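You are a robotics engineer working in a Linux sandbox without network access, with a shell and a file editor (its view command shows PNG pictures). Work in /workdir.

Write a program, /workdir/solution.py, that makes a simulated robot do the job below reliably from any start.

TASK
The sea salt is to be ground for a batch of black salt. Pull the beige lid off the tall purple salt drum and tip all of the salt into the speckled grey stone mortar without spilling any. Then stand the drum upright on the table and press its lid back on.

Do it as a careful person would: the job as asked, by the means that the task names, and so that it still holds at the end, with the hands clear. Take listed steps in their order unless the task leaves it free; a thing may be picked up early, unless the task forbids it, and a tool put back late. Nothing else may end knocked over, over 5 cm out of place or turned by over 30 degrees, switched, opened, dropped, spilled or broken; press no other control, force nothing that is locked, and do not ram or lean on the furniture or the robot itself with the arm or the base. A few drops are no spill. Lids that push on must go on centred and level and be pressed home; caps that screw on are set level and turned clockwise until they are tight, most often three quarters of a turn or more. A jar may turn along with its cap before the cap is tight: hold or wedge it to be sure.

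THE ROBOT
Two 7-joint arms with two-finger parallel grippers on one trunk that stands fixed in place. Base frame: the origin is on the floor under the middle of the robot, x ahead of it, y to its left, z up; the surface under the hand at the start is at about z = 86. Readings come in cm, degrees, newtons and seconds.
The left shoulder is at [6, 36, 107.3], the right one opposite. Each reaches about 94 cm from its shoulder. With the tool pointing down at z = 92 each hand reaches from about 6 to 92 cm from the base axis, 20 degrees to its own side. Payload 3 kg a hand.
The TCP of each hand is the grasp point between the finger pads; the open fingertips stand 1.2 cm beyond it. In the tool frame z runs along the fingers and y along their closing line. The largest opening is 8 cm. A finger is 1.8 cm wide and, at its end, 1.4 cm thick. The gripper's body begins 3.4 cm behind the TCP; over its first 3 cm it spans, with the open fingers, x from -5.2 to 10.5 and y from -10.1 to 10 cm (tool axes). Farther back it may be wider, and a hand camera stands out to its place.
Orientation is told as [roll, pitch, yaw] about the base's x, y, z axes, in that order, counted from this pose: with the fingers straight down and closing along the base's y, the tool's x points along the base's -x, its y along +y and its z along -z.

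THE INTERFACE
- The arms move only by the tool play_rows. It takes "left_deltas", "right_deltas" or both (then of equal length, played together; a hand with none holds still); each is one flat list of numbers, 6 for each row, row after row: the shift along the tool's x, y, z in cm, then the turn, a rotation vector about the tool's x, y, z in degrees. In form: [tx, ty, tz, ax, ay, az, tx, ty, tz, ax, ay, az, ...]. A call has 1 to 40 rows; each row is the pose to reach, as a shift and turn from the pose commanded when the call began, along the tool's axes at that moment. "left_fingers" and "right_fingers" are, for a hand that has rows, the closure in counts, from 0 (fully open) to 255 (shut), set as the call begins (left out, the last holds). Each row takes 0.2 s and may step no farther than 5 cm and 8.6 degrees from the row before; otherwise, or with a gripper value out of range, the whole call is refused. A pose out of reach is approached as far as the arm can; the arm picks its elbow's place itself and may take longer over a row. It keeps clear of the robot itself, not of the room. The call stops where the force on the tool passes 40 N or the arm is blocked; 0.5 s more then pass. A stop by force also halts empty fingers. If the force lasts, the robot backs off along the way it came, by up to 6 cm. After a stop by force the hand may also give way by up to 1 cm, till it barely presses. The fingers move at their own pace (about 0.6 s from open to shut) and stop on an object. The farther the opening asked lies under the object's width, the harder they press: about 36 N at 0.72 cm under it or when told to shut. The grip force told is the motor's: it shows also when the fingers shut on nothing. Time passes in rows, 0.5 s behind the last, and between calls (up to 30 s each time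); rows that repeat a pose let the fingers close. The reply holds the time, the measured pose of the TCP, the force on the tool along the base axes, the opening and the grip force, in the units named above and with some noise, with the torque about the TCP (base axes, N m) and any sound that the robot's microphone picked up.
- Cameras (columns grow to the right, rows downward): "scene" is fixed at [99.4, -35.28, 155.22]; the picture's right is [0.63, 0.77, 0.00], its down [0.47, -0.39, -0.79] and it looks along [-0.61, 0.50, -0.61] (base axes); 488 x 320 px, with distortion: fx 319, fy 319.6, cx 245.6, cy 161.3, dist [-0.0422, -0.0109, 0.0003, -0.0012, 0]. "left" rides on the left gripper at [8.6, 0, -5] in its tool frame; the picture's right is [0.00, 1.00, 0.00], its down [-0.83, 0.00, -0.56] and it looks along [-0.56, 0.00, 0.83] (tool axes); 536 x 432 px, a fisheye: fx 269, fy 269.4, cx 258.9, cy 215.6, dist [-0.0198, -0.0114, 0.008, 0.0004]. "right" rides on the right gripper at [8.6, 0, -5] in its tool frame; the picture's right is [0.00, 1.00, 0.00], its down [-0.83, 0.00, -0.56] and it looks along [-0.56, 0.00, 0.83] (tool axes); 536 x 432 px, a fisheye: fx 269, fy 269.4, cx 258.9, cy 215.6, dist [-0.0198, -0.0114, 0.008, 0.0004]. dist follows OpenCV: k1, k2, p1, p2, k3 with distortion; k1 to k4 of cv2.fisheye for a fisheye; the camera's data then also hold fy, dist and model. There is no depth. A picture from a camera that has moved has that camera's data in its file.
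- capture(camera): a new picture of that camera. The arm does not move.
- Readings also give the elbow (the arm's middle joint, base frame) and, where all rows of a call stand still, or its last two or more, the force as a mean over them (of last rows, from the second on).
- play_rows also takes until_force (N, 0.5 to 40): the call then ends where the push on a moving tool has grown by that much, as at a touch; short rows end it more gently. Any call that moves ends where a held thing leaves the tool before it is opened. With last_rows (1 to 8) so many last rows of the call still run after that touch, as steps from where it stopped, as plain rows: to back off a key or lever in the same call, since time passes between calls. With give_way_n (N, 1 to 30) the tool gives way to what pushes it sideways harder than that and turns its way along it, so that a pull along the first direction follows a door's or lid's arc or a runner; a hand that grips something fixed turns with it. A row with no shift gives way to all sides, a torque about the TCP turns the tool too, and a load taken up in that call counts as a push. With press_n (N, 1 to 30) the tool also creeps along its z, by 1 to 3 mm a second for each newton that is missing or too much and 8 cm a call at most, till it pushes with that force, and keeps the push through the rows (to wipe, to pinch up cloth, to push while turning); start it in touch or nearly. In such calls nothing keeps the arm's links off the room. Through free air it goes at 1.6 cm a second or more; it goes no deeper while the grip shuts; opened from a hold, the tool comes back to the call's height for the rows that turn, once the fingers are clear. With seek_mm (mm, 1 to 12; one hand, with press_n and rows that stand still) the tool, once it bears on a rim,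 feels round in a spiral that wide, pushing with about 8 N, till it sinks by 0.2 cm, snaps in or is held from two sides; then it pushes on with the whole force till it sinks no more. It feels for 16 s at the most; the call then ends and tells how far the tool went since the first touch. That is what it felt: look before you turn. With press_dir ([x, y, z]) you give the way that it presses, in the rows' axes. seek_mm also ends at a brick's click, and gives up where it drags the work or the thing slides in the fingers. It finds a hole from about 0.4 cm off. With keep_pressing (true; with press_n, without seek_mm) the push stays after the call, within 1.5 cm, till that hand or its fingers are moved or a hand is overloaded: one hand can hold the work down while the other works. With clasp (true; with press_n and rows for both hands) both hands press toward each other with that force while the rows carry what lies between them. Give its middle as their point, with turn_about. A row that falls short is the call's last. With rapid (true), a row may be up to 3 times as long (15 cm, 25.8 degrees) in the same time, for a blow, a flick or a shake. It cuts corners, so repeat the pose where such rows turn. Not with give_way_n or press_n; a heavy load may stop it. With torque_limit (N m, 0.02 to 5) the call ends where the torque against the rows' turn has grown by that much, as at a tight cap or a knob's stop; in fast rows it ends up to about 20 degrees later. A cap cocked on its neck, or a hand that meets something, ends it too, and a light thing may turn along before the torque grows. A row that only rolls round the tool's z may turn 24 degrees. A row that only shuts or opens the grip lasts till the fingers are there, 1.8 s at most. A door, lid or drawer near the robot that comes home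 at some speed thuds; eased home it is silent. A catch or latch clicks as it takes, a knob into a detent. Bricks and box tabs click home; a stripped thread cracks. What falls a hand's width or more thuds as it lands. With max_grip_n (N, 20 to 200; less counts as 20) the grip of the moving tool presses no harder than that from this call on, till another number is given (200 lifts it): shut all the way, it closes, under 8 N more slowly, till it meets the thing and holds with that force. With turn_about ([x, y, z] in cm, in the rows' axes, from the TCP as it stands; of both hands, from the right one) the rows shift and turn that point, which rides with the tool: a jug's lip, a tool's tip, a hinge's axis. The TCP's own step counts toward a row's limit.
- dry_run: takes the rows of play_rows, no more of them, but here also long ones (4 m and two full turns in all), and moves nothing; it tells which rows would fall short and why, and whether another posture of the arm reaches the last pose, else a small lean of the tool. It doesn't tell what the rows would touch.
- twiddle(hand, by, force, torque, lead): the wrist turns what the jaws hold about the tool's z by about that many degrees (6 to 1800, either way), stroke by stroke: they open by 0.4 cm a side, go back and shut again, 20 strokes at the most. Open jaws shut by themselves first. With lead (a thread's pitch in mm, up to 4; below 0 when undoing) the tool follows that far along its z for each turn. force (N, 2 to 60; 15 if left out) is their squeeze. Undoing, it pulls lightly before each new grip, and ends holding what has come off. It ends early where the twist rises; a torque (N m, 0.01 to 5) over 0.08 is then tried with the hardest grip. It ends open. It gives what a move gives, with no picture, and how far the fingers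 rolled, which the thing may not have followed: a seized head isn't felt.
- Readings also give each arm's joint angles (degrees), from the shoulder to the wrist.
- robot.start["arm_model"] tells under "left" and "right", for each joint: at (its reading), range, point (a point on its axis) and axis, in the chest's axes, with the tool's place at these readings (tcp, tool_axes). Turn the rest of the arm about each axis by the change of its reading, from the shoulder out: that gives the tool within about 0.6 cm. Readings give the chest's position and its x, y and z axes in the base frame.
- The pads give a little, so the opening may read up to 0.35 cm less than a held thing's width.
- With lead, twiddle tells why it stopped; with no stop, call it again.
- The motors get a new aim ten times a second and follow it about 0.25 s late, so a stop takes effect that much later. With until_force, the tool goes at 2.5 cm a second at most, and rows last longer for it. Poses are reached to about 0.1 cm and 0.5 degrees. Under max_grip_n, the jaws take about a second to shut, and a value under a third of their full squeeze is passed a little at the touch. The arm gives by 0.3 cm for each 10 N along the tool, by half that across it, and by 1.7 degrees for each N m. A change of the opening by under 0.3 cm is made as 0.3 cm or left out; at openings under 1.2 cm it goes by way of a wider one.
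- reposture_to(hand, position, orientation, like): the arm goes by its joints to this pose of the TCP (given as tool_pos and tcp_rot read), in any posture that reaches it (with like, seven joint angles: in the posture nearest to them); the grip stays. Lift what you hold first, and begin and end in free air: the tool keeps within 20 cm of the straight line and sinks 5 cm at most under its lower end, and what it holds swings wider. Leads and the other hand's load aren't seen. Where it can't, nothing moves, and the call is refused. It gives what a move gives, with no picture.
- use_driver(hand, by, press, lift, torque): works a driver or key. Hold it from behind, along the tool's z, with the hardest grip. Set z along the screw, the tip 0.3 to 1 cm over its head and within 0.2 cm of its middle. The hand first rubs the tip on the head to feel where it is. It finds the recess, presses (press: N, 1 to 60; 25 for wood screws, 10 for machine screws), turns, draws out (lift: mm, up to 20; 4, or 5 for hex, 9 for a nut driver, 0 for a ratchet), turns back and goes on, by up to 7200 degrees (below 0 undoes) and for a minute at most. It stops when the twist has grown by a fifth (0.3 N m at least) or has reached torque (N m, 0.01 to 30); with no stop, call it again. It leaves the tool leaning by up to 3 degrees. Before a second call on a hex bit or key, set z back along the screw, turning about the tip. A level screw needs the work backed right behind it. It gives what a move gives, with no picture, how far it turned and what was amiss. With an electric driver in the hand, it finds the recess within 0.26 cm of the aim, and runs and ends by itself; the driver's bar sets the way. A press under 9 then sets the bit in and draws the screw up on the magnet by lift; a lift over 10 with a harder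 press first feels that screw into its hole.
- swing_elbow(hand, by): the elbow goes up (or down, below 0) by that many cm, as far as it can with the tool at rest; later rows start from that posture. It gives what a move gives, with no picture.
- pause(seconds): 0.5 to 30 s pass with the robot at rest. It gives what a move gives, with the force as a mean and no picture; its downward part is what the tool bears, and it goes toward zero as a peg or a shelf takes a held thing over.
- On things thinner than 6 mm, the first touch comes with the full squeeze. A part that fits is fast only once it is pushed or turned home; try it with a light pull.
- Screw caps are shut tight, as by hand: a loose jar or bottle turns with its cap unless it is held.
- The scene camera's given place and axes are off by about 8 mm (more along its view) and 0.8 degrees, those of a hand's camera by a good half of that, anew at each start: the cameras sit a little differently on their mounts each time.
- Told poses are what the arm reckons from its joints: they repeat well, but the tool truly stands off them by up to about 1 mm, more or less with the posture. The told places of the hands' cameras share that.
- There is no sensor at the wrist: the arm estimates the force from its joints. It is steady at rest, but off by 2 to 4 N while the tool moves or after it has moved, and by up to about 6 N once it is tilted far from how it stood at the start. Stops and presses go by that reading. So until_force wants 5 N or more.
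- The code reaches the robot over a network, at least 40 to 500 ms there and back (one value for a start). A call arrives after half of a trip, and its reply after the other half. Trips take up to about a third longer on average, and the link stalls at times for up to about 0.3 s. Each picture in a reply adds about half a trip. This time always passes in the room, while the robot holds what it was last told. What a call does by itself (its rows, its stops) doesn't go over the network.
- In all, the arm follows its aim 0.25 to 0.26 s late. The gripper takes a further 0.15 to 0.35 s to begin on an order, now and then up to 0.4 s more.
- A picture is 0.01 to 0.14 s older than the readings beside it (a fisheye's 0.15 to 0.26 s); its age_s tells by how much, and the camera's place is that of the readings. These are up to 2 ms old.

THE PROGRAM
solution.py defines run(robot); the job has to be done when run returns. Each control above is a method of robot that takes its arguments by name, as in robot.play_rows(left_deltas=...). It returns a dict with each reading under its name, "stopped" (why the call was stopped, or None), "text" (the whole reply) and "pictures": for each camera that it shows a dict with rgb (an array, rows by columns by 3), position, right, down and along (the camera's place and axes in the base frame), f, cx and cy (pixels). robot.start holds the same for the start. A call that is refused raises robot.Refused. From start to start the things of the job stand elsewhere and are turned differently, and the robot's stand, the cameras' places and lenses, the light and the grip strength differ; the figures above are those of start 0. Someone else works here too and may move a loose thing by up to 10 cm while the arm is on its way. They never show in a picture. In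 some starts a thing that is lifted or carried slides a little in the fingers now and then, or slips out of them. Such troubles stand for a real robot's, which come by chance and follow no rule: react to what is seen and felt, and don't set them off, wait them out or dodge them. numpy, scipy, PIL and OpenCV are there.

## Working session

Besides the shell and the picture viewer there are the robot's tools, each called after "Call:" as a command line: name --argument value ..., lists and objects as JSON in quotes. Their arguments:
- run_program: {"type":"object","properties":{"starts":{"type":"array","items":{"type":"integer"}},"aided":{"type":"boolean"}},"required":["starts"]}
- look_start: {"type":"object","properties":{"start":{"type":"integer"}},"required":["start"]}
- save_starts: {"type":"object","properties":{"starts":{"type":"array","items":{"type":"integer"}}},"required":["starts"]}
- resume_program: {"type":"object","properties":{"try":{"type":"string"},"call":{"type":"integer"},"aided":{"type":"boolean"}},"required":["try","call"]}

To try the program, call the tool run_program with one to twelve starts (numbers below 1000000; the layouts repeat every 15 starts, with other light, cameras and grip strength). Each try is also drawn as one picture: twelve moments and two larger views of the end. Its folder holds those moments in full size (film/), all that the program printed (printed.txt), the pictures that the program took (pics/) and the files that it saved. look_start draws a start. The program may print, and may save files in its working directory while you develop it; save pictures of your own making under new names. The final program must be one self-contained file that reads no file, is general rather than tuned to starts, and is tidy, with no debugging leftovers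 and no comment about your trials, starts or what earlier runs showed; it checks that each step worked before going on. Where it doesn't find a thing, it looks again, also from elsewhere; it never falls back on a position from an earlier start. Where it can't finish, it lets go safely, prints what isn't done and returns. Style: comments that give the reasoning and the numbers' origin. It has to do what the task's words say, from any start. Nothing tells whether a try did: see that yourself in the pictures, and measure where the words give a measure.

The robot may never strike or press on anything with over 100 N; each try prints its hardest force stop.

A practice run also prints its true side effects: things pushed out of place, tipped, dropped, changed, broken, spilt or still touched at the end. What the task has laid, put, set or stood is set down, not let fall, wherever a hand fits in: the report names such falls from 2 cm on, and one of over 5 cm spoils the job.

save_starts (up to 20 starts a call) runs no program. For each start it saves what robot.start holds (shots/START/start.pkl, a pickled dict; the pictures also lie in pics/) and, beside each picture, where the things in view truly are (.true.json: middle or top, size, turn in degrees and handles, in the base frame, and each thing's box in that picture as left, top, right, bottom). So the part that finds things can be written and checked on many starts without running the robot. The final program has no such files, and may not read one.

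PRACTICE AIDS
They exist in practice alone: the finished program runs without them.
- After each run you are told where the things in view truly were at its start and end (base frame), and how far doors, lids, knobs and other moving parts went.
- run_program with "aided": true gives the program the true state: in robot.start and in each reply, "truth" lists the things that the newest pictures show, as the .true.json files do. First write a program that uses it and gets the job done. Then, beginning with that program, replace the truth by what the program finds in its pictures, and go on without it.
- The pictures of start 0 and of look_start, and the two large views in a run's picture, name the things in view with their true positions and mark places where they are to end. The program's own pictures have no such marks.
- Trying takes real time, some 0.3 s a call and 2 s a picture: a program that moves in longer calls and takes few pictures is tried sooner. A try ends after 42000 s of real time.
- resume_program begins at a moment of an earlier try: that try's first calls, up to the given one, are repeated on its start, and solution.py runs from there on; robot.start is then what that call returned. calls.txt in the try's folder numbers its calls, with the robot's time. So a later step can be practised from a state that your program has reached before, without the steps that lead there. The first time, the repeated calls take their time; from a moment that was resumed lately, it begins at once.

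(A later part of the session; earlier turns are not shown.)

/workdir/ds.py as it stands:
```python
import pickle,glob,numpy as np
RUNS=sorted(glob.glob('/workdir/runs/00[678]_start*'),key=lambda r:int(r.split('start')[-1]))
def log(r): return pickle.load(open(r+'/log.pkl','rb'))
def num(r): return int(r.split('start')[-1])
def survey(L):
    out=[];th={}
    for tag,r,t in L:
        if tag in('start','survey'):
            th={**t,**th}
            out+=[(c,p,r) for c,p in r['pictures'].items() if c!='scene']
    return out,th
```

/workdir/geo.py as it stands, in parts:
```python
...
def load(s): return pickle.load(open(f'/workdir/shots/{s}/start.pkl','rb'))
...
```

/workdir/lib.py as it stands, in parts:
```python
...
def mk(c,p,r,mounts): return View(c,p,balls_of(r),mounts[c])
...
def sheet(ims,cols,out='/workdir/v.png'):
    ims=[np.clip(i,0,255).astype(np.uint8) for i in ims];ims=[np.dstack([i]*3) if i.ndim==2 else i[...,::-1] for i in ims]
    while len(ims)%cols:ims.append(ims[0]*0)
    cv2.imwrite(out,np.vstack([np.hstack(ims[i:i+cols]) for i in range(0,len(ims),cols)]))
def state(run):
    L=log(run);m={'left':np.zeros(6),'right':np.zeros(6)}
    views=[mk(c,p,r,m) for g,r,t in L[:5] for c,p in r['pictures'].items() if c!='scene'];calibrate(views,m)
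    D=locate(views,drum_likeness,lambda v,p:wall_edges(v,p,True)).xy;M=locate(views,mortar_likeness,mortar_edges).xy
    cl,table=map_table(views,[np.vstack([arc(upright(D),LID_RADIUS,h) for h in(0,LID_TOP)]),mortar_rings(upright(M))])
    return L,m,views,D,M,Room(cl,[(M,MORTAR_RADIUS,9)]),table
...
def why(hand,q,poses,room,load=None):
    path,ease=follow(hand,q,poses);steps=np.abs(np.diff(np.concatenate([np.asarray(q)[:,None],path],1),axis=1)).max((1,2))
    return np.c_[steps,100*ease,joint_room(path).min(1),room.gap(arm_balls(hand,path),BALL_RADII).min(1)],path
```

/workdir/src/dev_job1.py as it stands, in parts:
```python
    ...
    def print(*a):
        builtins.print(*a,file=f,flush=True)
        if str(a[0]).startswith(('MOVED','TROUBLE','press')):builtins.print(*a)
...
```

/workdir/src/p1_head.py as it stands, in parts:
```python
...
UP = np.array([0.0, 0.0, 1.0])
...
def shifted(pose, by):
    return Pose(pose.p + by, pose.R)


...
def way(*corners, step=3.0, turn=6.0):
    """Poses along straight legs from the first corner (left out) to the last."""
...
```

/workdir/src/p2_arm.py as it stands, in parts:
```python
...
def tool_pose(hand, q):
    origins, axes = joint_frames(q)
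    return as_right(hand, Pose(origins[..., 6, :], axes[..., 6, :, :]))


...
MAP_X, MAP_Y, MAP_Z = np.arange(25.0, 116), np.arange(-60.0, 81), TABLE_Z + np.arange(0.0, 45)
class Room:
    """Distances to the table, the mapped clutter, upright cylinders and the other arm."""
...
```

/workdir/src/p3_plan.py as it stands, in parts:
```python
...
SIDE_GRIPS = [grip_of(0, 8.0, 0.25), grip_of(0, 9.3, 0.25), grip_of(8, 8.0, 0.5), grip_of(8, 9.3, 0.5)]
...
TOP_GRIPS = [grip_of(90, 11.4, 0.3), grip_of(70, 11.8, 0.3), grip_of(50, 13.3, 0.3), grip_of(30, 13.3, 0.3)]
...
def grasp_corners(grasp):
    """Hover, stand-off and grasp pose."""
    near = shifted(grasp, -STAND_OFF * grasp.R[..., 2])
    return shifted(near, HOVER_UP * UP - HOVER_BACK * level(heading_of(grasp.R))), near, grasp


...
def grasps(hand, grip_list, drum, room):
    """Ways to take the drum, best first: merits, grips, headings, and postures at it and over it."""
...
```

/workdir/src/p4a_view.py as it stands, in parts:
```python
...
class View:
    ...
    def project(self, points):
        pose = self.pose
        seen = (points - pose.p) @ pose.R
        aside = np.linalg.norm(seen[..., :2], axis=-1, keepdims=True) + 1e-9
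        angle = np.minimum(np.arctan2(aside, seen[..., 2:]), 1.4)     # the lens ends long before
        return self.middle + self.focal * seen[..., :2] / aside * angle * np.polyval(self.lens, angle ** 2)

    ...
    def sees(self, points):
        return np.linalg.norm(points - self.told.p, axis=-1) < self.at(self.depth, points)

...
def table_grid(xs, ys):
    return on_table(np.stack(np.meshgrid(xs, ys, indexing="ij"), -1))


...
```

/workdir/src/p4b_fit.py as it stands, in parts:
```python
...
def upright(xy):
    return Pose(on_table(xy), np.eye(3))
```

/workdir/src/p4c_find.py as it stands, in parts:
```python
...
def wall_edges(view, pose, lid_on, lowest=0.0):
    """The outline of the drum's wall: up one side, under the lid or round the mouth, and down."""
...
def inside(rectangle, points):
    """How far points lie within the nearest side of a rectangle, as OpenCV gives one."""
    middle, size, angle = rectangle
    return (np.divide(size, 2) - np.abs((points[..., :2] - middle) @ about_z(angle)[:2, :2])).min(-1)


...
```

Call:
run_program --starts '[32,33,34,35,36,37,38,39,40,41,42,43]' --aided true

```text
start 32: the program ran to its end; ended at 214 s after 108 calls; force stops 0; side effects: none; picture: runs/012_start32/film.png
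truly, at the start (base frame, cm): salt drum middle [59.6, -4.2, 92.8], turned 75.0 degrees; mortar middle [71.7, 19.6, 90.5], turned 140.0 degrees; oak table top [71.2, -8.6, 86.0], turned -89.0 degrees; salt drum lid middle [59.6, -4.2, 99.6], turned 75.0 degrees; cauldron handle middle [75.5, -18.8, 99.3], turned to -0.0 degrees (shut 0.0, open 207.0); cauldron lid middle [79.6, -22.5, 104.0], turned -78.0 degrees
truly, at the end (base frame, cm): salt drum middle [54.9, -1.9, 92.8], turned 49.0 degrees; mortar middle [71.7, 19.6, 90.5], turned 141.0 degrees; oak table top [71.2, -8.6, 86.0], turned -89.0 degrees; salt drum lid middle [54.9, -1.9, 99.6], turned 50.0 degrees; cauldron handle middle [75.5, -18.8, 99.3], turned to -0.0 degrees (shut 0.0, open 207.0); cauldron lid middle [79.6, -22.5, 104.0], turned -78.0 degrees; iron cauldron middle [79.6, -22.5, 94.3], turned -132.0 degrees; tablespoon middle [80.3, -11.2, 86.9], turned -158.0 degrees; charcoal tub lid middle [94.2, -16.9, 94.3], turned -112.0 degrees; charcoal tub middle [94.2, -16.9, 90.2], turned -112.0 degrees
truly, parts that move: cauldron handle turns from 0 (shut) to 207 (open) degrees: -0 at the start, -0 to -0 on the way, -0 at the end; grinder head turns from 0 (shut) to 360 (open) degrees: 0 at the start, 0 to 0 on the way, 0 at the end
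The salt is in the mortar, and the drum stands shut.

start 33: the program ran to its end; ended at 171 s after 106 calls; force stops 0; side effects: none; picture: runs/012_start33/film.png
truly, at the start (base frame, cm): salt drum middle [71.8, 0.1, 92.8], turned 82.0 degrees; mortar middle [44.0, 6.3, 90.5], turned 0.0 degrees; oak table top [71.2, -8.6, 86.0], turned -89.0 degrees; cauldron lid middle [79.6, -22.5, 104.0], turned -78.0 degrees; cauldron handle middle [75.5, -18.8, 99.3], turned to -0.0 degrees (shut 0.0, open 207.0); iron cauldron middle [79.6, -22.5, 94.3], turned -132.0 degrees; salt drum lid middle [71.8, 0.1, 99.6], turned 82.0 degrees
truly, at the end (base frame, cm): salt drum middle [63.9, 10.2, 92.8], turned 83.0 degrees; mortar middle [44.0, 6.3, 90.5], turned 0.0 degrees; oak table top [71.2, -8.6, 86.0], turned -89.0 degrees; salt drum lid middle [63.9, 10.2, 99.6], turned 77.0 degrees; cauldron handle middle [75.5, -18.8, 99.3], turned to -0.0 degrees (shut 0.0, open 207.0); cauldron lid middle [79.6, -22.5, 104.0], turned -78.0 degrees; iron cauldron middle [79.6, -22.5, 94.3], turned -132.0 degrees; tablespoon middle [80.3, -11.2, 86.9], turned -158.0 degrees; charcoal tub lid middle [94.2, -16.9, 94.3], turned -112.0 degrees; grinder head middle [96.5, 20.4, 97.6], turned to 0.0 degrees (shut 0.0, open 360.0); pepper grinder middle [96.5, 20.4, 91.0], turned -102.0 degrees; glass ramekin middle [92.7, 30.2, 87.9], turned -90.0 degrees; charcoal tub middle [94.2, -16.9, 90.2], turned -112.0 degrees; teaspoon middle [93.9, 33.8, 89.7], turned -106.0 degrees; grinder cap middle [95.3, 9.0, 86.5], turned -90.0 degrees
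truly, parts that move: cauldron handle turns from 0 (shut) to 207 (open) degrees: -0 at the start, -0 to -0 on the way, -0 at the end; grinder head turns from 0 (shut) to 360 (open) degrees: 0 at the start, 0 to 0 on the way, 0 at the end
The salt is in the mortar, and the drum stands shut.

start 34: the program ran to its end; ended at 131 s after 75 calls; force stops 0; side effects: none; picture: runs/012_start34/film.png
truly, at the start (base frame, cm): salt drum middle [95.1, 9.8, 92.8], turned 117.0 degrees; mortar middle [81.3, 34.8, 90.5], turned 42.0 degrees; oak table top [81.2, -8.6, 86.0], turned -89.0 degrees; cauldron handle middle [85.5, -18.8, 99.3], turned to -0.0 degrees (shut 0.0, open 207.0); cauldron lid middle [89.6, -22.5, 104.0], turned -78.0 degrees; iron cauldron middle [89.6, -22.5, 94.3], turned -132.0 degrees
truly, at the end (base frame, cm): salt drum middle [95.1, 9.8, 92.8], turned 117.0 degrees; mortar middle [81.3, 34.8, 90.5], turned 42.0 degrees; oak table top [81.2, -8.6, 86.0], turned -89.0 degrees; salt drum lid middle [95.1, 9.8, 99.6], turned 117.0 degrees; grinder head middle [106.5, 20.4, 97.6], turned to 0.0 degrees (shut 0.0, open 360.0); cauldron handle middle [85.5, -18.8, 99.3], turned to -0.0 degrees (shut 0.0, open 207.0); pepper grinder middle [106.5, 20.4, 91.0], turned -102.0 degrees; grinder cap middle [105.3, 9.0, 86.5], turned -90.0 degrees; cauldron lid middle [89.6, -22.5, 104.0], turned -78.0 degrees; tablespoon middle [90.3, -11.2, 86.9], turned -158.0 degrees; glass ramekin middle [102.7, 30.2, 87.9], turned -90.0 degrees; charcoal tub lid middle [104.2, -16.9, 94.3], turned -112.0 degrees; teaspoon middle [103.9, 33.8, 89.7], turned -106.0 degrees; iron cauldron middle [89.6, -22.5, 94.3], turned -132.0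 degrees; charcoal tub middle [104.2, -16.9, 90.2], turned -112.0 degrees
truly, parts that move: cauldron handle turns from 0 (shut) to 207 (open) degrees: -0 at the start, -0 to -0 on the way, -0 at the end; grinder head turns from 0 (shut) to 360 (open) degrees: 0 at the start, 0 to 0 on the way, 0 at the end
Trouble: the drum doesn't stand where it stood.
Trouble: the drum doesn't stand where it stood.
Not done: tip all the salt into the mortar.

start 35: the program ran to its end; ended at 277 s after 167 calls; force stops 0; side effects: none; picture: runs/012_start35/film.png
truly, at the start (base frame, cm): salt drum middle [85.7, 4.4, 92.8], turned -87.0 degrees; mortar middle [60.3, 24.8, 90.5], turned -140.0 degrees; oak table top [76.2, -3.6, 86.0], turned -89.0 degrees
truly, at the end (base frame, cm): salt drum middle [52.0, -1.7, 92.8], turned -91.0 degrees; mortar middle [60.3, 24.8, 90.5], turned -140.0 degrees; oak table top [76.2, -3.6, 86.0], turned -89.0 degrees; salt drum lid middle [52.0, -1.7, 99.6], turned -91.0 degrees; cauldron handle middle [80.5, -13.8, 99.3], turned to -0.0 degrees (shut 0.0, open 207.0); cauldron lid middle [84.6, -17.5, 104.0], turned -78.0 degrees; iron cauldron middle [84.6, -17.5, 94.3], turned -132.0 degrees; tablespoon middle [85.3, -6.3, 86.9], turned -158.0 degrees
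truly, parts that move: cauldron handle turns from 0 (shut) to 207 (open) degrees: -0 at the start, -0 to -0 on the way, -0 at the end; grinder head turns from 0 (shut) to 360 (open) degrees: 0 at the start, 0 to 0 on the way, 0 at the end
Trouble: the drum doesn't come to stand on the table.
The salt is in the mortar, and the drum stands shut.

start 36: the program ran to its end; ended at 187 s after 113 calls; force stops 0; side effects: none; picture: runs/012_start36/film.png
truly, at the start (base frame, cm): salt drum middle [69.2, -3.6, 92.8], turned 112.0 degrees; mortar middle [69.5, 18.7, 90.5], turned -121.0 degrees; oak table top [76.2, -8.6, 86.0], turned -89.0 degrees; salt drum lid middle [69.2, -3.6, 99.6], turned 112.0 degrees; cauldron handle middle [80.5, -18.8, 99.3], turned to -0.0 degrees (shut 0.0, open 207.0); cauldron lid middle [84.6, -22.5, 104.0], turned -78.0 degrees
truly, at the end (base frame, cm): salt drum middle [51.9, 16.2, 92.8], turned 166.0 degrees; mortar middle [69.5, 18.7, 90.5], turned -121.0 degrees; oak table top [76.2, -8.6, 86.0], turned -89.0 degrees; salt drum lid middle [51.9, 16.2, 99.6], turned 165.0 degrees; cauldron handle middle [80.5, -18.8, 99.3], turned to -0.0 degrees (shut 0.0, open 207.0); cauldron lid middle [84.6, -22.5, 104.0], turned -78.0 degrees; tablespoon middle [85.3, -11.3, 86.9], turned -158.0 degrees; iron cauldron middle [84.6, -22.5, 94.3], turned -132.0 degrees
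truly, parts that move: cauldron handle turns from 0 (shut) to 207 (open) degrees: -0 at the start, -0 to -0 on the way, -0 at the end; grinder head turns from 0 (shut) to 360 (open) degrees: 0 at the start, 0 to 0 on the way, 0 at the end
The salt is in the mortar, and the drum stands shut.

start 37: the program ran to its end; ended at 84 s after 51 calls; force stops 0; side effects: none; picture: runs/012_start37/film.png
truly, at the start (base frame, cm): salt drum middle [86.5, 9.7, 92.8], turned 159.0 degrees; mortar middle [69.0, 9.8, 90.5], turned 179.0 degrees; oak table top [76.2, -8.6, 86.0], turned -89.0 degrees; cauldron handle middle [80.5, -18.8, 99.3], turned to -0.0 degrees (shut 0.0, open 207.0); cauldron lid middle [84.6, -22.5, 104.0], turned -78.0 degrees; salt drum lid middle [86.5, 9.7, 99.6], turned 159.0 degrees; iron cauldron middle [84.6, -22.5, 94.3], turned -132.0 degrees
truly, at the end (base frame, cm): salt drum middle [86.5, 9.7, 92.8], turned 159.0 degrees; mortar middle [69.0, 9.8, 90.5], turned 179.0 degrees; oak table top [76.2, -8.6, 86.0], turned -89.0 degrees; salt drum lid middle [86.5, 9.7, 99.6], turned 159.0 degrees; grinder head middle [101.5, 20.4, 97.6], turned to 0.0 degrees (shut 0.0, open 360.0); pepper grinder middle [101.5, 20.4, 91.0], turned -102.0 degrees; glass ramekin middle [97.7, 30.2, 87.9], turned -90.0 degrees; teaspoon middle [98.9, 33.8, 89.7], turned -106.0 degrees; grinder cap middle [100.3, 9.0, 86.5], turned -90.0 degrees; cauldron handle middle [80.5, -18.8, 99.3], turned to -0.0 degrees (shut 0.0, open 207.0); tablespoon middle [85.3, -11.3, 86.9], turned -158.0 degrees; cauldron lid middle [84.6, -22.5, 104.0], turned -78.0 degrees; charcoal tub lid middle [99.2, -16.9, 94.3], turned -112.0 degrees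; iron cauldron middle [84.6, -22.5, 94.3], turned -132.0 degrees; charcoal tub middle [99.2, -16.9, 90.2], turned -112.0 degrees
truly, parts that move: cauldron handle turns from 0 (shut) to 207 (open) degrees: -0 at the start, -0 to -0 on the way, -0 at the end; grinder head turns from 0 (shut) to 360 (open) degrees: 0 at the start, 0 to 0 on the way, 0 at the end
Trouble: neither hand has room to take the drum.
Trouble: the drum doesn't stand where it stood.
Not done: tip all the salt into the mortar.

start 38: the program ran to its end; ended at 179 s after 109 calls; force stops 0; side effects: none; picture: runs/012_start38/film.png
truly, at the start (base frame, cm): salt drum middle [72.9, 6.7, 92.8], turned 61.0 degrees; mortar middle [56.4, 22.9, 90.5], turned -94.0 degrees; oak table top [81.2, -3.6, 86.0], turned -89.0 degrees; salt drum lid middle [72.9, 6.7, 99.6], turned 61.0 degrees; cauldron handle middle [85.5, -13.8, 99.3], turned to -0.0 degrees (shut 0.0, open 207.0); cauldron lid middle [89.6, -17.5, 104.0], turned -78.0 degrees
truly, at the end (base frame, cm): salt drum middle [61.1, -16.8, 92.8], turned 62.0 degrees; mortar middle [56.4, 22.9, 90.5], turned -94.0 degrees; oak table top [81.2, -3.6, 86.0], turned -89.0 degrees; salt drum lid middle [61.1, -16.8, 99.6], turned 61.0 degrees; cauldron lid middle [89.6, -17.5, 104.0], turned -78.0 degrees; cauldron handle middle [85.5, -13.8, 99.3], turned to -0.0 degrees (shut 0.0, open 207.0); iron cauldron middle [89.6, -17.5, 94.3], turned -132.0 degrees; tablespoon middle [90.3, -6.3, 86.9], turned -158.0 degrees; black salt jar lid middle [73.7, -63.8, 94.2], turned -100.0 degrees; black salt jar middle [73.7, -63.8, 90.2], turned -100.0 degrees
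truly, parts that move: cauldron handle turns from 0 (shut) to 207 (open) degrees: -0 at the start, -0 to -0 on the way, -0 at the end; grinder head turns from 0 (shut) to 360 (open) degrees: 0 at the start, 0 to 0 on the way, 0 at the end
The salt is in the mortar, and the drum stands shut.

start 39: the program ran to its end; ended at 158 s after 87 calls; force stops 0; side effects: none; picture: runs/012_start39/film.png
truly, at the start (base frame, cm): salt drum middle [66.7, 11.0, 92.8], turned -172.0 degrees; mortar middle [78.3, 39.2, 90.5], turned -33.0 degrees; oak table top [81.2, -8.6, 86.0], turned -89.0 degrees; salt drum lid middle [66.7, 11.0, 99.6], turned -172.0 degrees
truly, at the end (base frame, cm): salt drum middle [65.6, 12.7, 92.8], turned 168.0 degrees; mortar middle [78.3, 39.2, 90.5], turned -33.0 degrees; oak table top [81.2, -8.6, 86.0], turned -89.0 degrees; salt drum lid middle [65.6, 12.7, 99.6], turned 163.0 degrees; cauldron handle middle [85.5, -18.8, 99.3], turned to -0.0 degrees (shut 0.0, open 207.0); cauldron lid middle [89.6, -22.5, 104.0], turned -78.0 degrees; iron cauldron middle [89.6, -22.5, 94.3], turned -132.0 degrees; tablespoon middle [90.3, -11.3, 86.9], turned -158.0 degrees; charcoal tub lid middle [104.2, -16.9, 94.3], turned -112.0 degrees; grinder head middle [106.5, 20.4, 97.6], turned to 0.0 degrees (shut 0.0, open 360.0); charcoal tub middle [104.2, -16.9, 90.2], turned -112.0 degrees; glass ramekin middle [102.7, 30.2, 87.9], turned -90.0 degrees; teaspoon middle [103.9, 33.8, 89.7], turned -106.0 degrees; pepper grinder middle [106.5, 20.4, 91.0], turned -102.0 degrees
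truly, parts that move: grinder head turns from 0 (shut) to 360 (open) degrees: 0 at the start, 0 to 0 on the way, 0 at the end; cauldron handle turns from 0 (shut) to 207 (open) degrees: -0 at the start, -0 to -0 on the way, -0 at the end
The salt is in the mortar, and the drum stands shut.

start 40: the program ran to its end; ended at 176 s after 112 calls; force stops 0; side effects: none; picture: runs/012_start40/film.png
truly, at the start (base frame, cm): salt drum middle [62.9, -10.5, 92.8], turned 31.0 degrees; mortar middle [71.7, 17.7, 90.5], turned -41.0 degrees; oak table top [76.2, -8.6, 86.0], turned -89.0 degrees; salt drum lid middle [62.9, -10.5, 99.6], turned 31.0 degrees; cauldron lid middle [84.6, -22.5, 104.0], turned -78.0 degrees; cauldron handle middle [80.5, -18.8, 99.3], turned to -0.0 degrees (shut 0.0, open 207.0); iron cauldron middle [84.6, -22.5, 94.3], turned -132.0 degrees
truly, at the end (base frame, cm): salt drum middle [54.8, -2.3, 92.8], turned 6.0 degrees; mortar middle [71.7, 17.7, 90.5], turned -41.0 degrees; oak table top [76.2, -8.6, 86.0], turned -89.0 degrees; salt drum lid middle [54.8, -2.3, 99.6], turned 6.0 degrees; cauldron handle middle [80.5, -18.8, 99.3], turned to -0.0 degrees (shut 0.0, open 207.0); cauldron lid middle [84.6, -22.5, 104.0], turned -78.0 degrees; iron cauldron middle [84.6, -22.5, 94.3], turned -132.0 degrees; tablespoon middle [85.3, -11.3, 86.9], turned -158.0 degrees; charcoal tub lid middle [99.2, -16.9, 94.3], turned -112.0 degrees; charcoal tub middle [99.2, -16.9, 90.2], turned -112.0 degrees
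truly, parts that move: cauldron handle turns from 0 (shut) to 207 (open) degrees: -0 at the start, -0 to -0 on the way, -0 at the end; grinder head turns from 0 (shut) to 360 (open) degrees: 0 at the start, 0 to 0 on the way, 0 at the end
The salt is in the mortar, and the drum stands shut.

start 41: the program ran to its end; ended at 188 s after 111 calls; force stops 0; side effects: none; picture: runs/012_start41/film.png
truly, at the start (base frame, cm): salt drum middle [86.9, 17.1, 92.8], turned 12.0 degrees; mortar middle [59.2, 23.5, 90.5], turned 48.0 degrees; oak table top [71.2, -8.6, 86.0], turned -89.0 degrees; cauldron lid middle [79.6, -22.5, 104.0], turned -78.0 degrees; cauldron handle middle [75.5, -18.8, 99.3], turned to -0.0 degrees (shut 0.0, open 207.0)
truly, at the end (base frame, cm): salt drum middle [45.9, -11.1, 92.8], turned 12.0 degrees; mortar middle [59.2, 23.5, 90.5], turned 48.0 degrees; oak table top [71.2, -8.6, 86.0], turned -89.0 degrees; salt drum lid middle [45.9, -11.1, 99.6], turned 13.0 degrees; cauldron handle middle [75.5, -18.8, 99.3], turned to -0.0 degrees (shut 0.0, open 207.0); cauldron lid middle [79.6, -22.5, 104.0], turned -78.0 degrees; iron cauldron middle [79.6, -22.5, 94.3], turned -132.0 degrees; tablespoon middle [80.3, -11.3, 86.9], turned -158.0 degrees
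truly, parts that move: cauldron handle turns from 0 (shut) to 207 (open) degrees: -0 at the start, -0 to -0 on the way, -0 at the end; grinder head turns from 0 (shut) to 360 (open) degrees: 0 at the start, 0 to 0 on the way, 0 at the end
The salt is in the mortar, and the drum stands shut.

start 42: the program ran to its end; ended at 180 s after 112 calls; force stops 0; side effects: none; picture: runs/012_start42/film.png
truly, at the start (base frame, cm): salt drum middle [83.7, 2.4, 92.8], turned 72.0 degrees; mortar middle [52.2, 12.7, 90.5], turned 120.0 degrees; oak table top [71.2, -13.6, 86.0], turned -89.0 degrees; salt drum lid middle [83.7, 2.4, 99.6], turned 72.0 degrees
truly, at the end (base frame, cm): salt drum middle [63.9, 25.4, 92.8], turned 74.0 degrees; mortar middle [52.2, 12.7, 90.5], turned 120.0 degrees; oak table top [71.2, -13.6, 86.0], turned -89.0 degrees; salt drum lid middle [63.9, 25.4, 99.6], turned 72.0 degrees; grinder head middle [96.5, 15.4, 97.6], turned to 0.0 degrees (shut 0.0, open 360.0); cauldron handle middle [75.5, -23.8, 99.3], turned to -0.0 degrees (shut 0.0, open 207.0); teaspoon middle [93.9, 28.8, 89.7], turned -106.0 degrees; glass ramekin middle [92.7, 25.2, 87.9], turned -90.0 degrees; pepper grinder middle [96.5, 15.4, 91.0], turned -102.0 degrees; tablespoon middle [80.3, -16.3, 86.9], turned -158.0 degrees; cauldron lid middle [79.6, -27.5, 104.0], turned -78.0 degrees; olive oil cap middle [80.6, 68.3, 112.9], turned 30.0 degrees; grinder cap middle [95.3, 4.0, 86.5], turned -90.0 degrees; olive oil bottle middle [80.6, 68.3, 99.8], turned 30.0 degrees; iron cauldron middle [79.6, -27.5, 94.3], turned -132.0 degrees; clove oil cap middle [88.9, 63.4, 91.4], turned -70.0 degrees
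truly, parts that move: cauldron handle turns from 0 (shut) to 207 (open) degrees: -0 at the start, -0 to -0 on the way, -0 at the end; grinder head turns from 0 (shut) to 360 (open) degrees: 0 at the start, 0 to 0 on the way, 0 at the end
The salt is in the mortar, and the drum stands shut.

start 43: the program ran to its end; ended at 204 s after 111 calls; force stops 0; side effects: none; picture: runs/012_start43/film.png
truly, at the start (base frame, cm): salt drum middle [88.4, 15.8, 92.8], turned 157.0 degrees; mortar middle [61.0, 21.0, 90.5], turned 77.0 degrees; oak table top [76.2, -8.6, 86.0], turned -89.0 degrees; cauldron handle middle [80.5, -18.8, 99.3], turned to -0.0 degrees (shut 0.0, open 207.0); cauldron lid middle [84.6, -22.5, 104.0], turned -78.0 degrees
truly, at the end (base frame, cm): salt drum middle [45.2, 28.1, 92.8], turned 103.0 degrees; mortar middle [61.0, 21.0, 90.5], turned 77.0 degrees; oak table top [76.2, -8.6, 86.0], turned -89.0 degrees; salt drum lid middle [45.2, 28.1, 99.6], turned 103.0 degrees
truly, parts that move: cauldron handle turns from 0 (shut) to 207 (open) degrees: -0 at the start, -0 to -0 on the way, -0 at the end; grinder head turns from 0 (shut) to 360 (open) degrees: 0 at the start, 0 to 0 on the way, 0 at the end
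The salt is in the mortar, and the drum stands shut.
```

```bash
cd /workdir && for n in 34 37; do grep -v '#[0-9]* survey' runs/012_start$n/detail.txt | cut -c1-200; echo; done; grep -n -B3 -A3 'play_rows stopped' runs/012_start35/detail.txt | cut -c1-230 | head -30
```

```text
  31.1 survey calibrate 0.8s 0.172
  31.1 survey locate 0.5s ([94.98  9.76] 0.658 0.767)
  31.1 survey locate 0.9s ([81.31 34.92] 0.696 0.892)
  31.1 take_drum plan_stations 1.6s (([64. 10.] -65.000 P[-8.   -0.    0.25]r[-127.28   -0.   -127.28] [ 37.36   4.26 -35.04 136.88 113.11  74.67  37.07] [ 7.45 36.24 13.44 60.69 26.87 88.3  81.76]) (
  31.1 take_drum plan_fetch 1.2s (0.186 left P[-11.52  -0.     6.95]r[-155.88   -0.    -90.  ] 0.000 [  46.29   42.1   -38.53   80.9    -1.94    7.37 -149.07] ([64. 10.] -65.000 P[-8.   -0.    0.25]r[
  50.3 #5 take_drum/grasp [left] drum [95.1, 9.8, 92.8] 0 lid [95.1, 9.8, 99.6] 0 mortar [81.3, 34.8, 90.5] 0 gaps 8.01 8.01
  52.0 #6 take_drum/grasp [right] drum [95.1, 9.8, 92.8] 0 lid [95.1, 9.8, 99.6] 0 mortar [81.3, 34.8, 90.5] 0 gaps 8.01 8.01
  52.0 take_drum/grasp/find_drum fit 0.0s (P[94.95  9.7  86.  ]r[0. 0. 0.] 0.584)
  52.0 take_drum/grasp/find_mortar locate 0.1s ([81.26 35.05] 0.587 0.929)
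  60.5 #7 take_drum/grasp [left] drum [95.1, 9.8, 92.8] 0 lid [95.1, 9.8, 99.6] 0 mortar [81.3, 34.8, 90.5] 0 gaps 8.01 8.01
  60.5 take_drum/grasp/find_drum fit 0.0s (P[94.47  9.51 86.  ]r[0. 0. 0.] 0.014)
  97.3 survey calibrate 1.4s 0.185
  97.3 survey locate 0.3s ([94.91  9.78] 0.640 0.718)
  97.3 survey locate 0.6s ([81.26 34.78] 0.856 0.920)
  97.3 take_drum plan_stations 1.2s (([64. 10.] -65.000 P[-8.   -0.    0.25]r[-127.28   -0.   -127.28] [ 37.36   4.26 -35.04 136.88 113.11  74.67  37.07] [ 7.45 36.24 13.44 60.69 26.87 88.3  81.76]) (
  97.3 take_drum plan_fetch 1.1s (0.498 left P[-11.52  -0.     6.95]r[-155.88   -0.    -90.  ] 0.000 [  46.44   41.98  -38.64   81.16   -1.96    7.27 -149.06] ([64. 10.] -65.000 P[-8.   -0.    0.25]r[
 116.1 #12 take_drum/grasp [left] drum [95.1, 9.8, 92.8] 0 lid [95.1, 9.8, 99.6] 0 mortar [81.3, 34.8, 90.5] 0 gaps 8.01 8.01
 117.8 #13 take_drum/grasp [right] drum [95.1, 9.8, 92.8] 0 lid [95.1, 9.8, 99.6] 0 mortar [81.3, 34.8, 90.5] 0 gaps 8.01 8.01
 117.8 take_drum/grasp/find_drum fit 0.0s (P[94.92  9.69 86.  ]r[0. 0. 0.] 0.567)
 117.8 take_drum/grasp/find_mortar locate 0.1s ([81.19 35.13] 0.547 0.944)
 126.2 #14 take_drum/grasp [left] drum [95.1, 9.8, 92.8] 0 lid [95.1, 9.8, 99.6] 0 mortar [81.3, 34.8, 90.5] 0 gaps 8.01 8.01
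 126.2 take_drum/grasp/find_drum fit 0.0s (P[94.39  8.09 86.  ]r[0. 0. 0.] 0.029)

  28.7 survey calibrate 0.8s 0.229
  28.7 survey locate 0.6s ([86.49  9.41] 0.679 0.752)
  28.7 survey locate 0.9s ([68.97  9.56] 0.859 0.911)
  28.7 take_drum plan_stations 2.5s (([52. 10.] -65.000 P[-8.   -0.    0.25]r[-127.28   -0.   -127.28] [ 49.46 -21.14 -44.73 157.05 108.72  60.31  29.11] [ 29.14  10.58 -10.45  97.75  37.48  78.99  74
  28.7 take_drum plan_fetch 1.6s None
  58.0 survey calibrate 1.3s 0.252
  58.0 survey locate 0.3s ([86.44  9.45] 0.725 0.736)
  58.0 survey locate 0.5s ([68.94  9.52] 0.942 0.913)
  58.0 take_drum plan_stations 2.2s (([52. 10.] -65.000 P[-8.   -0.    0.25]r[-127.28   -0.   -127.28] [ 49.46 -21.14 -44.73 157.05 108.72  60.31  29.11] [ 29.14  10.58 -10.45  97.75  37.48  78.99  74
  58.0 take_drum plan_fetch 1.4s (0.375 left P[-11.52  -0.     6.95]r[-155.88   -0.    -90.  ] -60.000 [-4.36 28.46 16.74 84.96 60.72 42.03 89.4 ] ([52. 10.] -65.000 P[-8.   -0.    0.25]r[-127.28   -0
  70.7 #9 take_drum/grasp [left] drum [86.5, 9.7, 92.8] 0 lid [86.5, 9.7, 99.6] 0 mortar [69.0, 9.8, 90.5] 0 gaps 8.01 8.01
  72.1 #10 take_drum/grasp [right] drum [86.5, 9.7, 92.8] 0 lid [86.5, 9.7, 99.6] 0 mortar [69.0, 9.8, 90.5] 0 gaps 8.01 8.01
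  72.1 take_drum/grasp/find_drum fit 0.0s (P[86.4   9.72 86.  ]r[0. 0. 0.] 0.625)
  72.1 take_drum/grasp/find_mortar locate 0.1s ([68.9  9.6] 0.807 0.872)
  80.2 #11 take_drum/grasp [left] drum [86.5, 9.7, 92.8] 0 lid [86.5, 9.7, 99.6] 0 mortar [69.0, 9.8, 90.5] 0 gaps 8.01 8.01
  80.2 take_drum/grasp/find_drum fit 0.0s (P[86.15  9.72 86.  ]r[0. 0. 0.] 0.075)

15-  49.2 take_drum/grasp/find_drum fit 0.0s (P[85.57  4.51 86.  ]r[0. 0. 0.] 0.641)
16-  62.7 #8 take_drum/stand_drum/check_grip [left] drum [52.1, -2.0, 103.7] 5 in left [-1.77 -0.07  0.81] lid [52.4, -2.5, 110.5] 5 mortar [60.3, 24.8, 90.5] 0 gaps 6.34 8.0
17-  62.7 take_drum/stand_drum/check_grip measure_grip 0.1s (P[-8.6  -0.    1.18]r[-131.37   -0.   -123.05] 0.496)
18:  67.2 take_drum/stand_drum/move/play play_rows stopped in row 9 (left hand): the force on the tool changed by as much as was asked; the c  [-1.   0.9 -2.3] [1.4 0.3 0. ]
19-  75.8 #9 take_drum/grasp [left] drum [52.1, -2.0, 92.8] 0 lid [52.1, -2.0, 99.6] 0 mortar [60.3, 24.8, 90.5] 0 gaps 8.0 8.0
20-  77.3 #10 take_drum/grasp [right] drum [52.1, -2.0, 92.8] 0 lid [52.1, -2.0, 99.6] 0 mortar [60.3, 24.8, 90.5] 0 gaps 8.0 8.0
21-  77.3 take_drum/grasp/find_drum fit 0.0s (P[52.22 -2.15 86.  ]r[0. 0. 0.] 0.631)
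--
36- 122.5 empty_drum/pour/aim_pour/find_mortar locate 0.1s ([60.24 24.92] 0.870 0.495)
37- 150.6 #15 empty_drum/stand_drum/check_grip [left] drum [52.1, -1.8, 104.4] 0 in left [-0.69 -0.16  0.46] lid [58.0, -14.7, 102.5] 0 in right [-0.03  0.01 -0.14] mortar [60.3, 24.8, 90.5] 0 gaps 6.3 6.94
38- 150.6 empty_drum/stand_drum/check_grip measure_grip 0.1s (P[-7.56 -0.    0.34]r[-127.26    0.   -127.29] 0.656)
39: 154.0 empty_drum/stand_drum/move/play play_rows stopped in row 3 (left hand): the force on the tool changed by as much as was asked; the c  [-1.4  2.1 -1.5] [ 1.8  0.9 -2.2]
40: 155.1 empty_drum/stand_drum/move/play play_rows stopped in row 2 (left hand): the force on the tool changed by as much as was asked; the c  [-1.   1.4 -2.1] [ 1.5  0.6 -2.4]
41: 156.2 empty_drum/stand_drum/move/play play_rows stopped in row 2 (left hand): the force on the tool changed by as much as was asked; the c  [-0.4  1.9 -2.2] [ 1.   0.9 -2.3]
42- 159.3 #16 put_in_order/stand_drum/check_grip [left] drum [52.1, -1.8, 102.9] 0 in left [-2.17 -0.11  0.49] lid [58.0, -14.7, 102.5] 0 in right [-0.03  0.01 -0.14] mortar [60.3, 24.8, 90.5] 0 gaps 6.3 6.94
43- 159.3 put_in_order/stand_drum/check_grip measure_grip 0.1s (P[-9.07 -0.    0.45]r[-127.5    -0.   -127.06] 0.704)
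44: 163.8 put_in_order/stand_drum/move/play play_rows stopped in row 9 (left hand): the force on the tool changed by as much as was asked; the c  [-0.8  0.7 -0.8] [ 0.3 -0.7 -2.1]
45- 166.5 #17 put_in_order/shut_drum/peek/check_lid [right] drum [52.1, -1.8, 92.8] 0 lid [55.0, -8.5, 102.6] 0 in right [ 0.05 -0.07 -0.18] mortar [60.3, 24.8, 90.5] 0 gaps 6.3 6.94
46- 166.5 put_in_order/shut_drum/peek/check_lid measure_lid 0.0s (P[-0.04  0.13 -0.14]r[ 78.38 123.03  26.81] 0.846)
47- 166.5 put_in_order/shut_drum/peek fit 0.0s (P[52.29 -1.81 86.1 ]r[0. 0. 0.] 0.874)
```

```bash
cd /workdir && python3 - <<'E'
from lib import *
ims=[]
for run,idx in(('runs/012_start34',(5,7)),('runs/012_start37',(9,11))):
    L,m,views,D,M,room,table=state(run)
    for i in idx:
        g,r,t=L[i];v=mk('left',r['pictures']['left'],r,m);im=v.rgb.copy()
        for e in wall_edges(v,upright(t['salt drum']['centre'][:2]),True):
            for u,s in zip(v.project(e.points),v.sees(e.points)): cv2.circle(im,(int(u[0]+.5),int(u[1]+.5)),1,(0,255,0) if s else (255,0,0),-1)
        ims.append(im)
sheet(ims,2)
E
sed -n '28,42p' runs/012_start35/detail.txt | cut -c1-250
```

```text
 104.3 empty_drum/peek fit 0.0s (P[52.3  -1.99 86.8 ]r[0. 0. 0.] 0.875)
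 104.3 empty_drum/peek salt_share 0.0s 0.498
 104.3 empty_drum/pour plan_wait 0.1s (0 (0.794 0 -106.000 -30.000))
 117.5 #13 empty_drum/pour/aim_pour/check_grip [left] drum [71.2, 35.1, 102.8] 60 in left [-0.74  0.06  0.42] lid [58.0, -14.7, 102.5] 0 in right [-0.03  0.01 -0.14] mortar [60.3, 24.8, 90.5] 0 gaps 6.34 6.94
 117.5 empty_drum/pour/aim_pour/check_grip measure_grip 0.1s (P[-7.6   0.    0.28]r[-126.97   -0.   -127.59] 0.779)
 117.5 empty_drum/pour/aim_pour/find_mortar locate 0.1s ([60.26 24.61] 0.887 0.931)
 122.5 #14 empty_drum/pour/aim_pour/check_grip [left] drum [66.8, 30.8, 100.2] 85 in left [-0.75 -0.03  0.5 ] lid [58.0, -14.7, 102.5] 0 in right [-0.03  0.01 -0.14] mortar [60.3, 24.8, 90.5] 0 gaps 6.34 6.94
 122.5 empty_drum/pour/aim_pour/check_grip measure_grip 0.1s (P[-7.62  0.    0.36]r[127.16  -0.   127.39] 0.635)
 122.5 empty_drum/pour/aim_pour/find_mortar locate 0.1s ([60.24 24.92] 0.870 0.495)
 150.6 #15 empty_drum/stand_drum/check_grip [left] drum [52.1, -1.8, 104.4] 0 in left [-0.69 -0.16  0.46] lid [58.0, -14.7, 102.5] 0 in right [-0.03  0.01 -0.14] mortar [60.3, 24.8, 90.5] 0 gaps 6.3 6.94
 150.6 empty_drum/stand_drum/check_grip measure_grip 0.1s (P[-7.56 -0.    0.34]r[-127.26    0.   -127.29] 0.656)
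 154.0 empty_drum/stand_drum/move/play play_rows stopped in row 3 (left hand): the force on the tool changed by as much as was asked; the c  [-1.4  2.1 -1.5] [ 1.8  0.9 -2.2]
 155.1 empty_drum/stand_drum/move/play play_rows stopped in row 2 (left hand): the force on the tool changed by as much as was asked; the c  [-1.   1.4 -2.1] [ 1.5  0.6 -2.4]
 156.2 empty_drum/stand_drum/move/play play_rows stopped in row 2 (left hand): the force on the tool changed by as much as was asked; the c  [-0.4  1.9 -2.2] [ 1.   0.9 -2.3]
 159.3 #16 put_in_order/stand_drum/check_grip [left] drum [52.1, -1.8, 102.9] 0 in left [-2.17 -0.11  0.49] lid [58.0, -14.7, 102.5] 0 in right [-0.03  0.01 -0.14] mortar [60.3, 24.8, 90.5] 0 gaps 6.3 6.94
```

View /workdir/v.png

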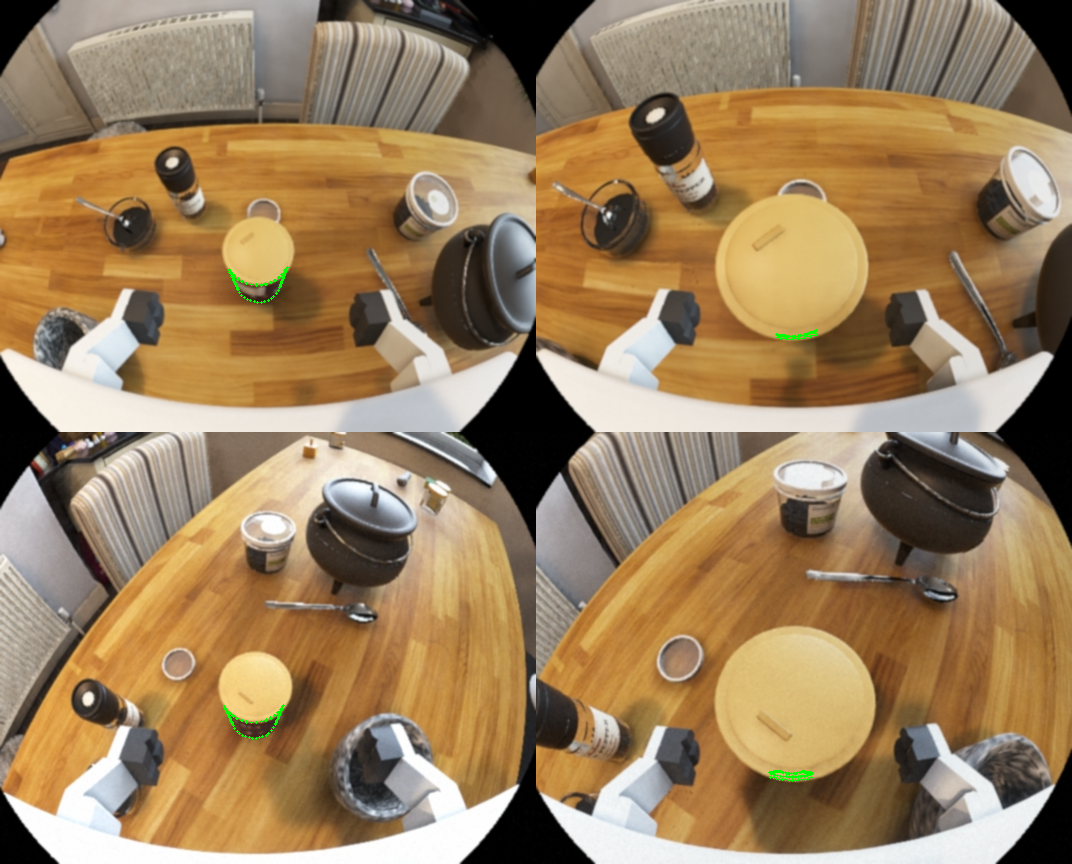

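```bash
cd /workdir && cat > c15.py <<'E'
from lib import *
out={};ims=[]
for run in sorted(glob.glob('runs/011*')+glob.glob('runs/012*'),key=num):
    L,m,views,D,M,room,table=state(run);out[num(run)]=(room.clutter.astype(np.float32),table,D,M)
    H=(room.clutter<0).sum(-1);g=table_grid(MAP_X,MAP_Y)
    im=cv2.applyColorMap((H*10.5).astype(np.uint8),cv2.COLORMAP_JET)[...,::-1].copy();im[H==0]=255;im[inside(table,g)<0]=128
    im=cv2.resize(im,None,fx=2.5,fy=2.5,interpolation=cv2.INTER_NEAREST)
    for c,r in((D,3.3),(M,6.5)):cv2.circle(im,(int((c[1]+60.5)*2.5),int((c[0]-24.5)*2.5)),int(r*2.5),(0,0,0))
    cv2.putText(im,str(num(run)),(4,40),0,.6,(0,0,0));ims.append(im)
sheet(ims,4);pickle.dump(out,open('maps2.pkl','wb'))
E
python3 c15.py; python3 - <<'E'
from lib import *
maps=pickle.load(open('maps2.pkl','rb'))
for n in(34,37):
    cl,table,D,M=maps[n];room=Room(cl,[(M,6.7,9)])
    for gl in(SIDE_GRIPS,TOP_GRIPS):
        for me,grip,hd,q,hv in grasps('left',gl,D,room)[:12]:
            w=why('left',q[None],way(*grasp_corners(tool_pose('left',q))[::-1],step=2.),room)[0][0]
            T=tool_pose('left',q);w2=why('left',q[None],way(T,shifted(T,11.5*UP)),room)[0][0]
            print(n,f'{me:.2f} dip{np.degrees(np.arcsin(-grip.R[2,2])):.0f}',hd,q.round(),w,w2)
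E
```

```text
34 0.62 dip-0 5.0 [  15.   73.    7.   41. -138.   34.  -44.] [11.19  6.78 22.74  1.8 ] [ 3.9   4.78 17.16  2.07]
34 0.64 dip-0 5.0 [  16.   72.    6.   42. -137.   34.  -44.] [10.58  6.99 23.95  2.57] [ 3.54  4.98 17.98  3.07]
34 0.62 dip8 -35.0 [ 26.  74. -24.  42. 140.  29.  58.] [11.09  6.84 20.24  1.98] [ 3.75  4.82 17.62  3.43]
34 0.65 dip8 5.0 [   5.   75.   31.   43. -141.   34.  -62.] [10.45  7.17 20.14  2.62] [ 3.37  5.27 19.24  2.29]
34 0.68 dip8 10.0 [   2.   75.   40.   45. -142.   42.  -68.] [ 9.49  7.5  20.66  2.47] [ 3.01  5.72 20.84  3.05]
34 0.63 dip8 -35.0 [ 25.  72. -22.  43. 138.  28.  58.] [10.53  6.97 22.3   2.56] [ 4.06  4.97 18.21  4.26]
34 0.60 dip-0 10.0 [   7.   75.   29.   44. -147.   44.  -56.] [10.14  7.19 16.44  2.16] [ 3.47  5.35 18.65  2.86]
34 0.63 dip8 10.0 [   2.   77.   41.   44. -145.   42.  -68.] [ 9.99  7.29 18.32  2.19] [ 3.22  5.51 20.15  2.01]
34 0.55 dip-0 5.0 [  25.   76.  -20.   38. -118.   27.  -38.] [11.41  6.02 22.23  1.8 ] [ 3.91  4.12 14.07  2.07]
34 0.67 dip8 5.0 [   5.   72.   28.   44. -139.   33.  -62.] [ 9.94  7.33 22.35  2.87] [ 3.58  5.44 19.85  3.27]
34 0.52 dip-0 0.0 [  14.   73.    8.   40. -146.   30.  -38.] [12.01  6.73 14.27  1.8 ] [ 3.77  4.48 16.55  2.37]
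34 0.56 dip-0 5.0 [  26.   74.  -20.   39. -118.   27.  -38.] [10.71  6.2  23.17  2.57] [ 3.68  4.32 15.05  3.07]
34 0.74 dip30 -15.0 [  20.   67.   -6.   51.    8.    3. -182.] [ 8.8   8.18 25.14  6.03] [ 3.04  5.85 23.13  5.08]
34 0.74 dip30 -15.0 [  16.   66.   -0.   51.  -10.    3. -170.] [ 8.79  8.09 30.    6.03] [ 3.04  5.83 23.06  5.08]
34 0.71 dip30 0.0 [  32.   70.  -33.   49.    2.    9. -146.] [ 8.76  7.81 31.38  5.72] [ 3.05  5.05 20.11  6.11]
34 0.71 dip30 0.0 [  34.   72.  -37.   49.   12.   10. -152.] [ 8.77  7.79 31.04  5.72] [ 3.05  5.03 19.85  6.11]
34 0.69 dip30 0.0 [  29.   69.  -28.   49.   -9.    9. -140.] [ 8.74  7.62 31.17  5.72] [ 3.04  5.01 19.98  6.11]
34 0.65 dip30 -30.0 [  -2.   73.   39.   48.  -27.    9. -194.] [ 8.68  7.49 17.93  4.93] [ 3.01  5.16 15.95  4.35]
34 0.63 dip30 -30.0 [  -5.   76.   45.   47.  -39.   11. -188.] [ 8.56  6.98 25.44  4.93] [ 2.95  4.99 18.66  4.35]
34 0.65 dip30 -15.0 [  11.   67.    7.   49.  -28.    5. -158.] [ 8.67  7.13 30.65  6.03] [ 3.    5.58 21.76  5.08]
34 0.51 dip30 15.0 [  30.   73.  -32.   38.  -22.   27. -116.] [11.02  5.65 22.43  5.04] [4.47 1.47 2.05 6.58]
34 0.50 dip30 15.0 [  40.   84.  -67.   38.   29.   28. -134.] [11.15  5.73 18.22  5.04] [ 7.96  1.77 -2.43  6.58]
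34 0.49 dip30 15.0 [  23.   71.  -13.   36.  -45.   31. -110.] [11.27  5.4  20.07  5.04] [ 32.13   0.   -16.81   6.58]
34 0.41 dip30 -45.0 [  9.  69.  16.  40.  42.  26. 112.] [ 9.85  5.91 10.29  2.94] [ 5.5   1.78 -5.85  2.03]
37 1.00 dip50 -45.0 [ -24.   71.   69.   71.  -59.   38. -188.] [ 2.9  11.91 21.68  4.71] [ 2.88  9.83 18.99  4.75]
37 1.00 dip50 -30.0 [  -9.   52.   37.   77.  -35.   22. -176.] [ 3.18 12.72 28.97  4.88] [ 3.25 10.69 29.7   6.79]
37 1.00 dip50 -30.0 [ -21.   63.   59.   74.  -64.   32. -164.] [ 3.13 12.42 37.8   4.88] [ 2.87 10.67 37.35  6.79]
37 1.00 dip30 -60.0 [ 2. 48. 18. 73. 63. 33. 82.] [ 3.   11.83 29.62  3.84] [ 3.34 10.97 24.1   3.33]
37 1.00 dip30 -60.0 [ 53.  75. -76.  75. 133.  76.  88.] [ 3.03 13.19 24.95  3.84] [ 2.26 11.65 22.66  3.33]
37 1.00 dip30 -60.0 [ 47.  62. -57.  73. 117.  65.  82.] [ 3.02 12.93 33.09  3.84] [ 2.61 11.36 27.39  3.33]
37 1.00 dip50 -15.0 [   1.   47.   23.   77.  -40.   21. -152.] [ 3.21 12.79 51.5   5.27] [ 3.18 11.08 45.28  7.2 ]
37 1.00 dip50 -15.0 [  17.   44.    1.   79.   -9.   17. -170.] [ 3.21 13.31 37.88  5.27] [ 3.41 11.38 37.04  7.2 ]
37 1.00 dip50 -15.0 [  12.   45.    7.   79.  -18.   18. -164.] [ 3.21 13.19 42.06  5.27] [ 3.37 11.33 41.39  7.2 ]
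37 1.00 dip30 -45.0 [ 39.  49. -33.  77. 105.  37.  82.] [ 3.6  13.48 29.79  4.21] [ 3.63 12.58 23.15  5.52]
37 1.00 dip50 0.0 [  27.   45.  -12.   77.  -15.   21. -146.] [ 3.04 12.47 53.23  5.84] [ 3.35 10.68 44.27  7.74]
37 1.00 dip50 0.0 [  21.   45.   -4.   76.  -26.   23. -140.] [ 3.03 12.41 52.53  5.84] [ 3.28 10.73 43.81  7.74]
```

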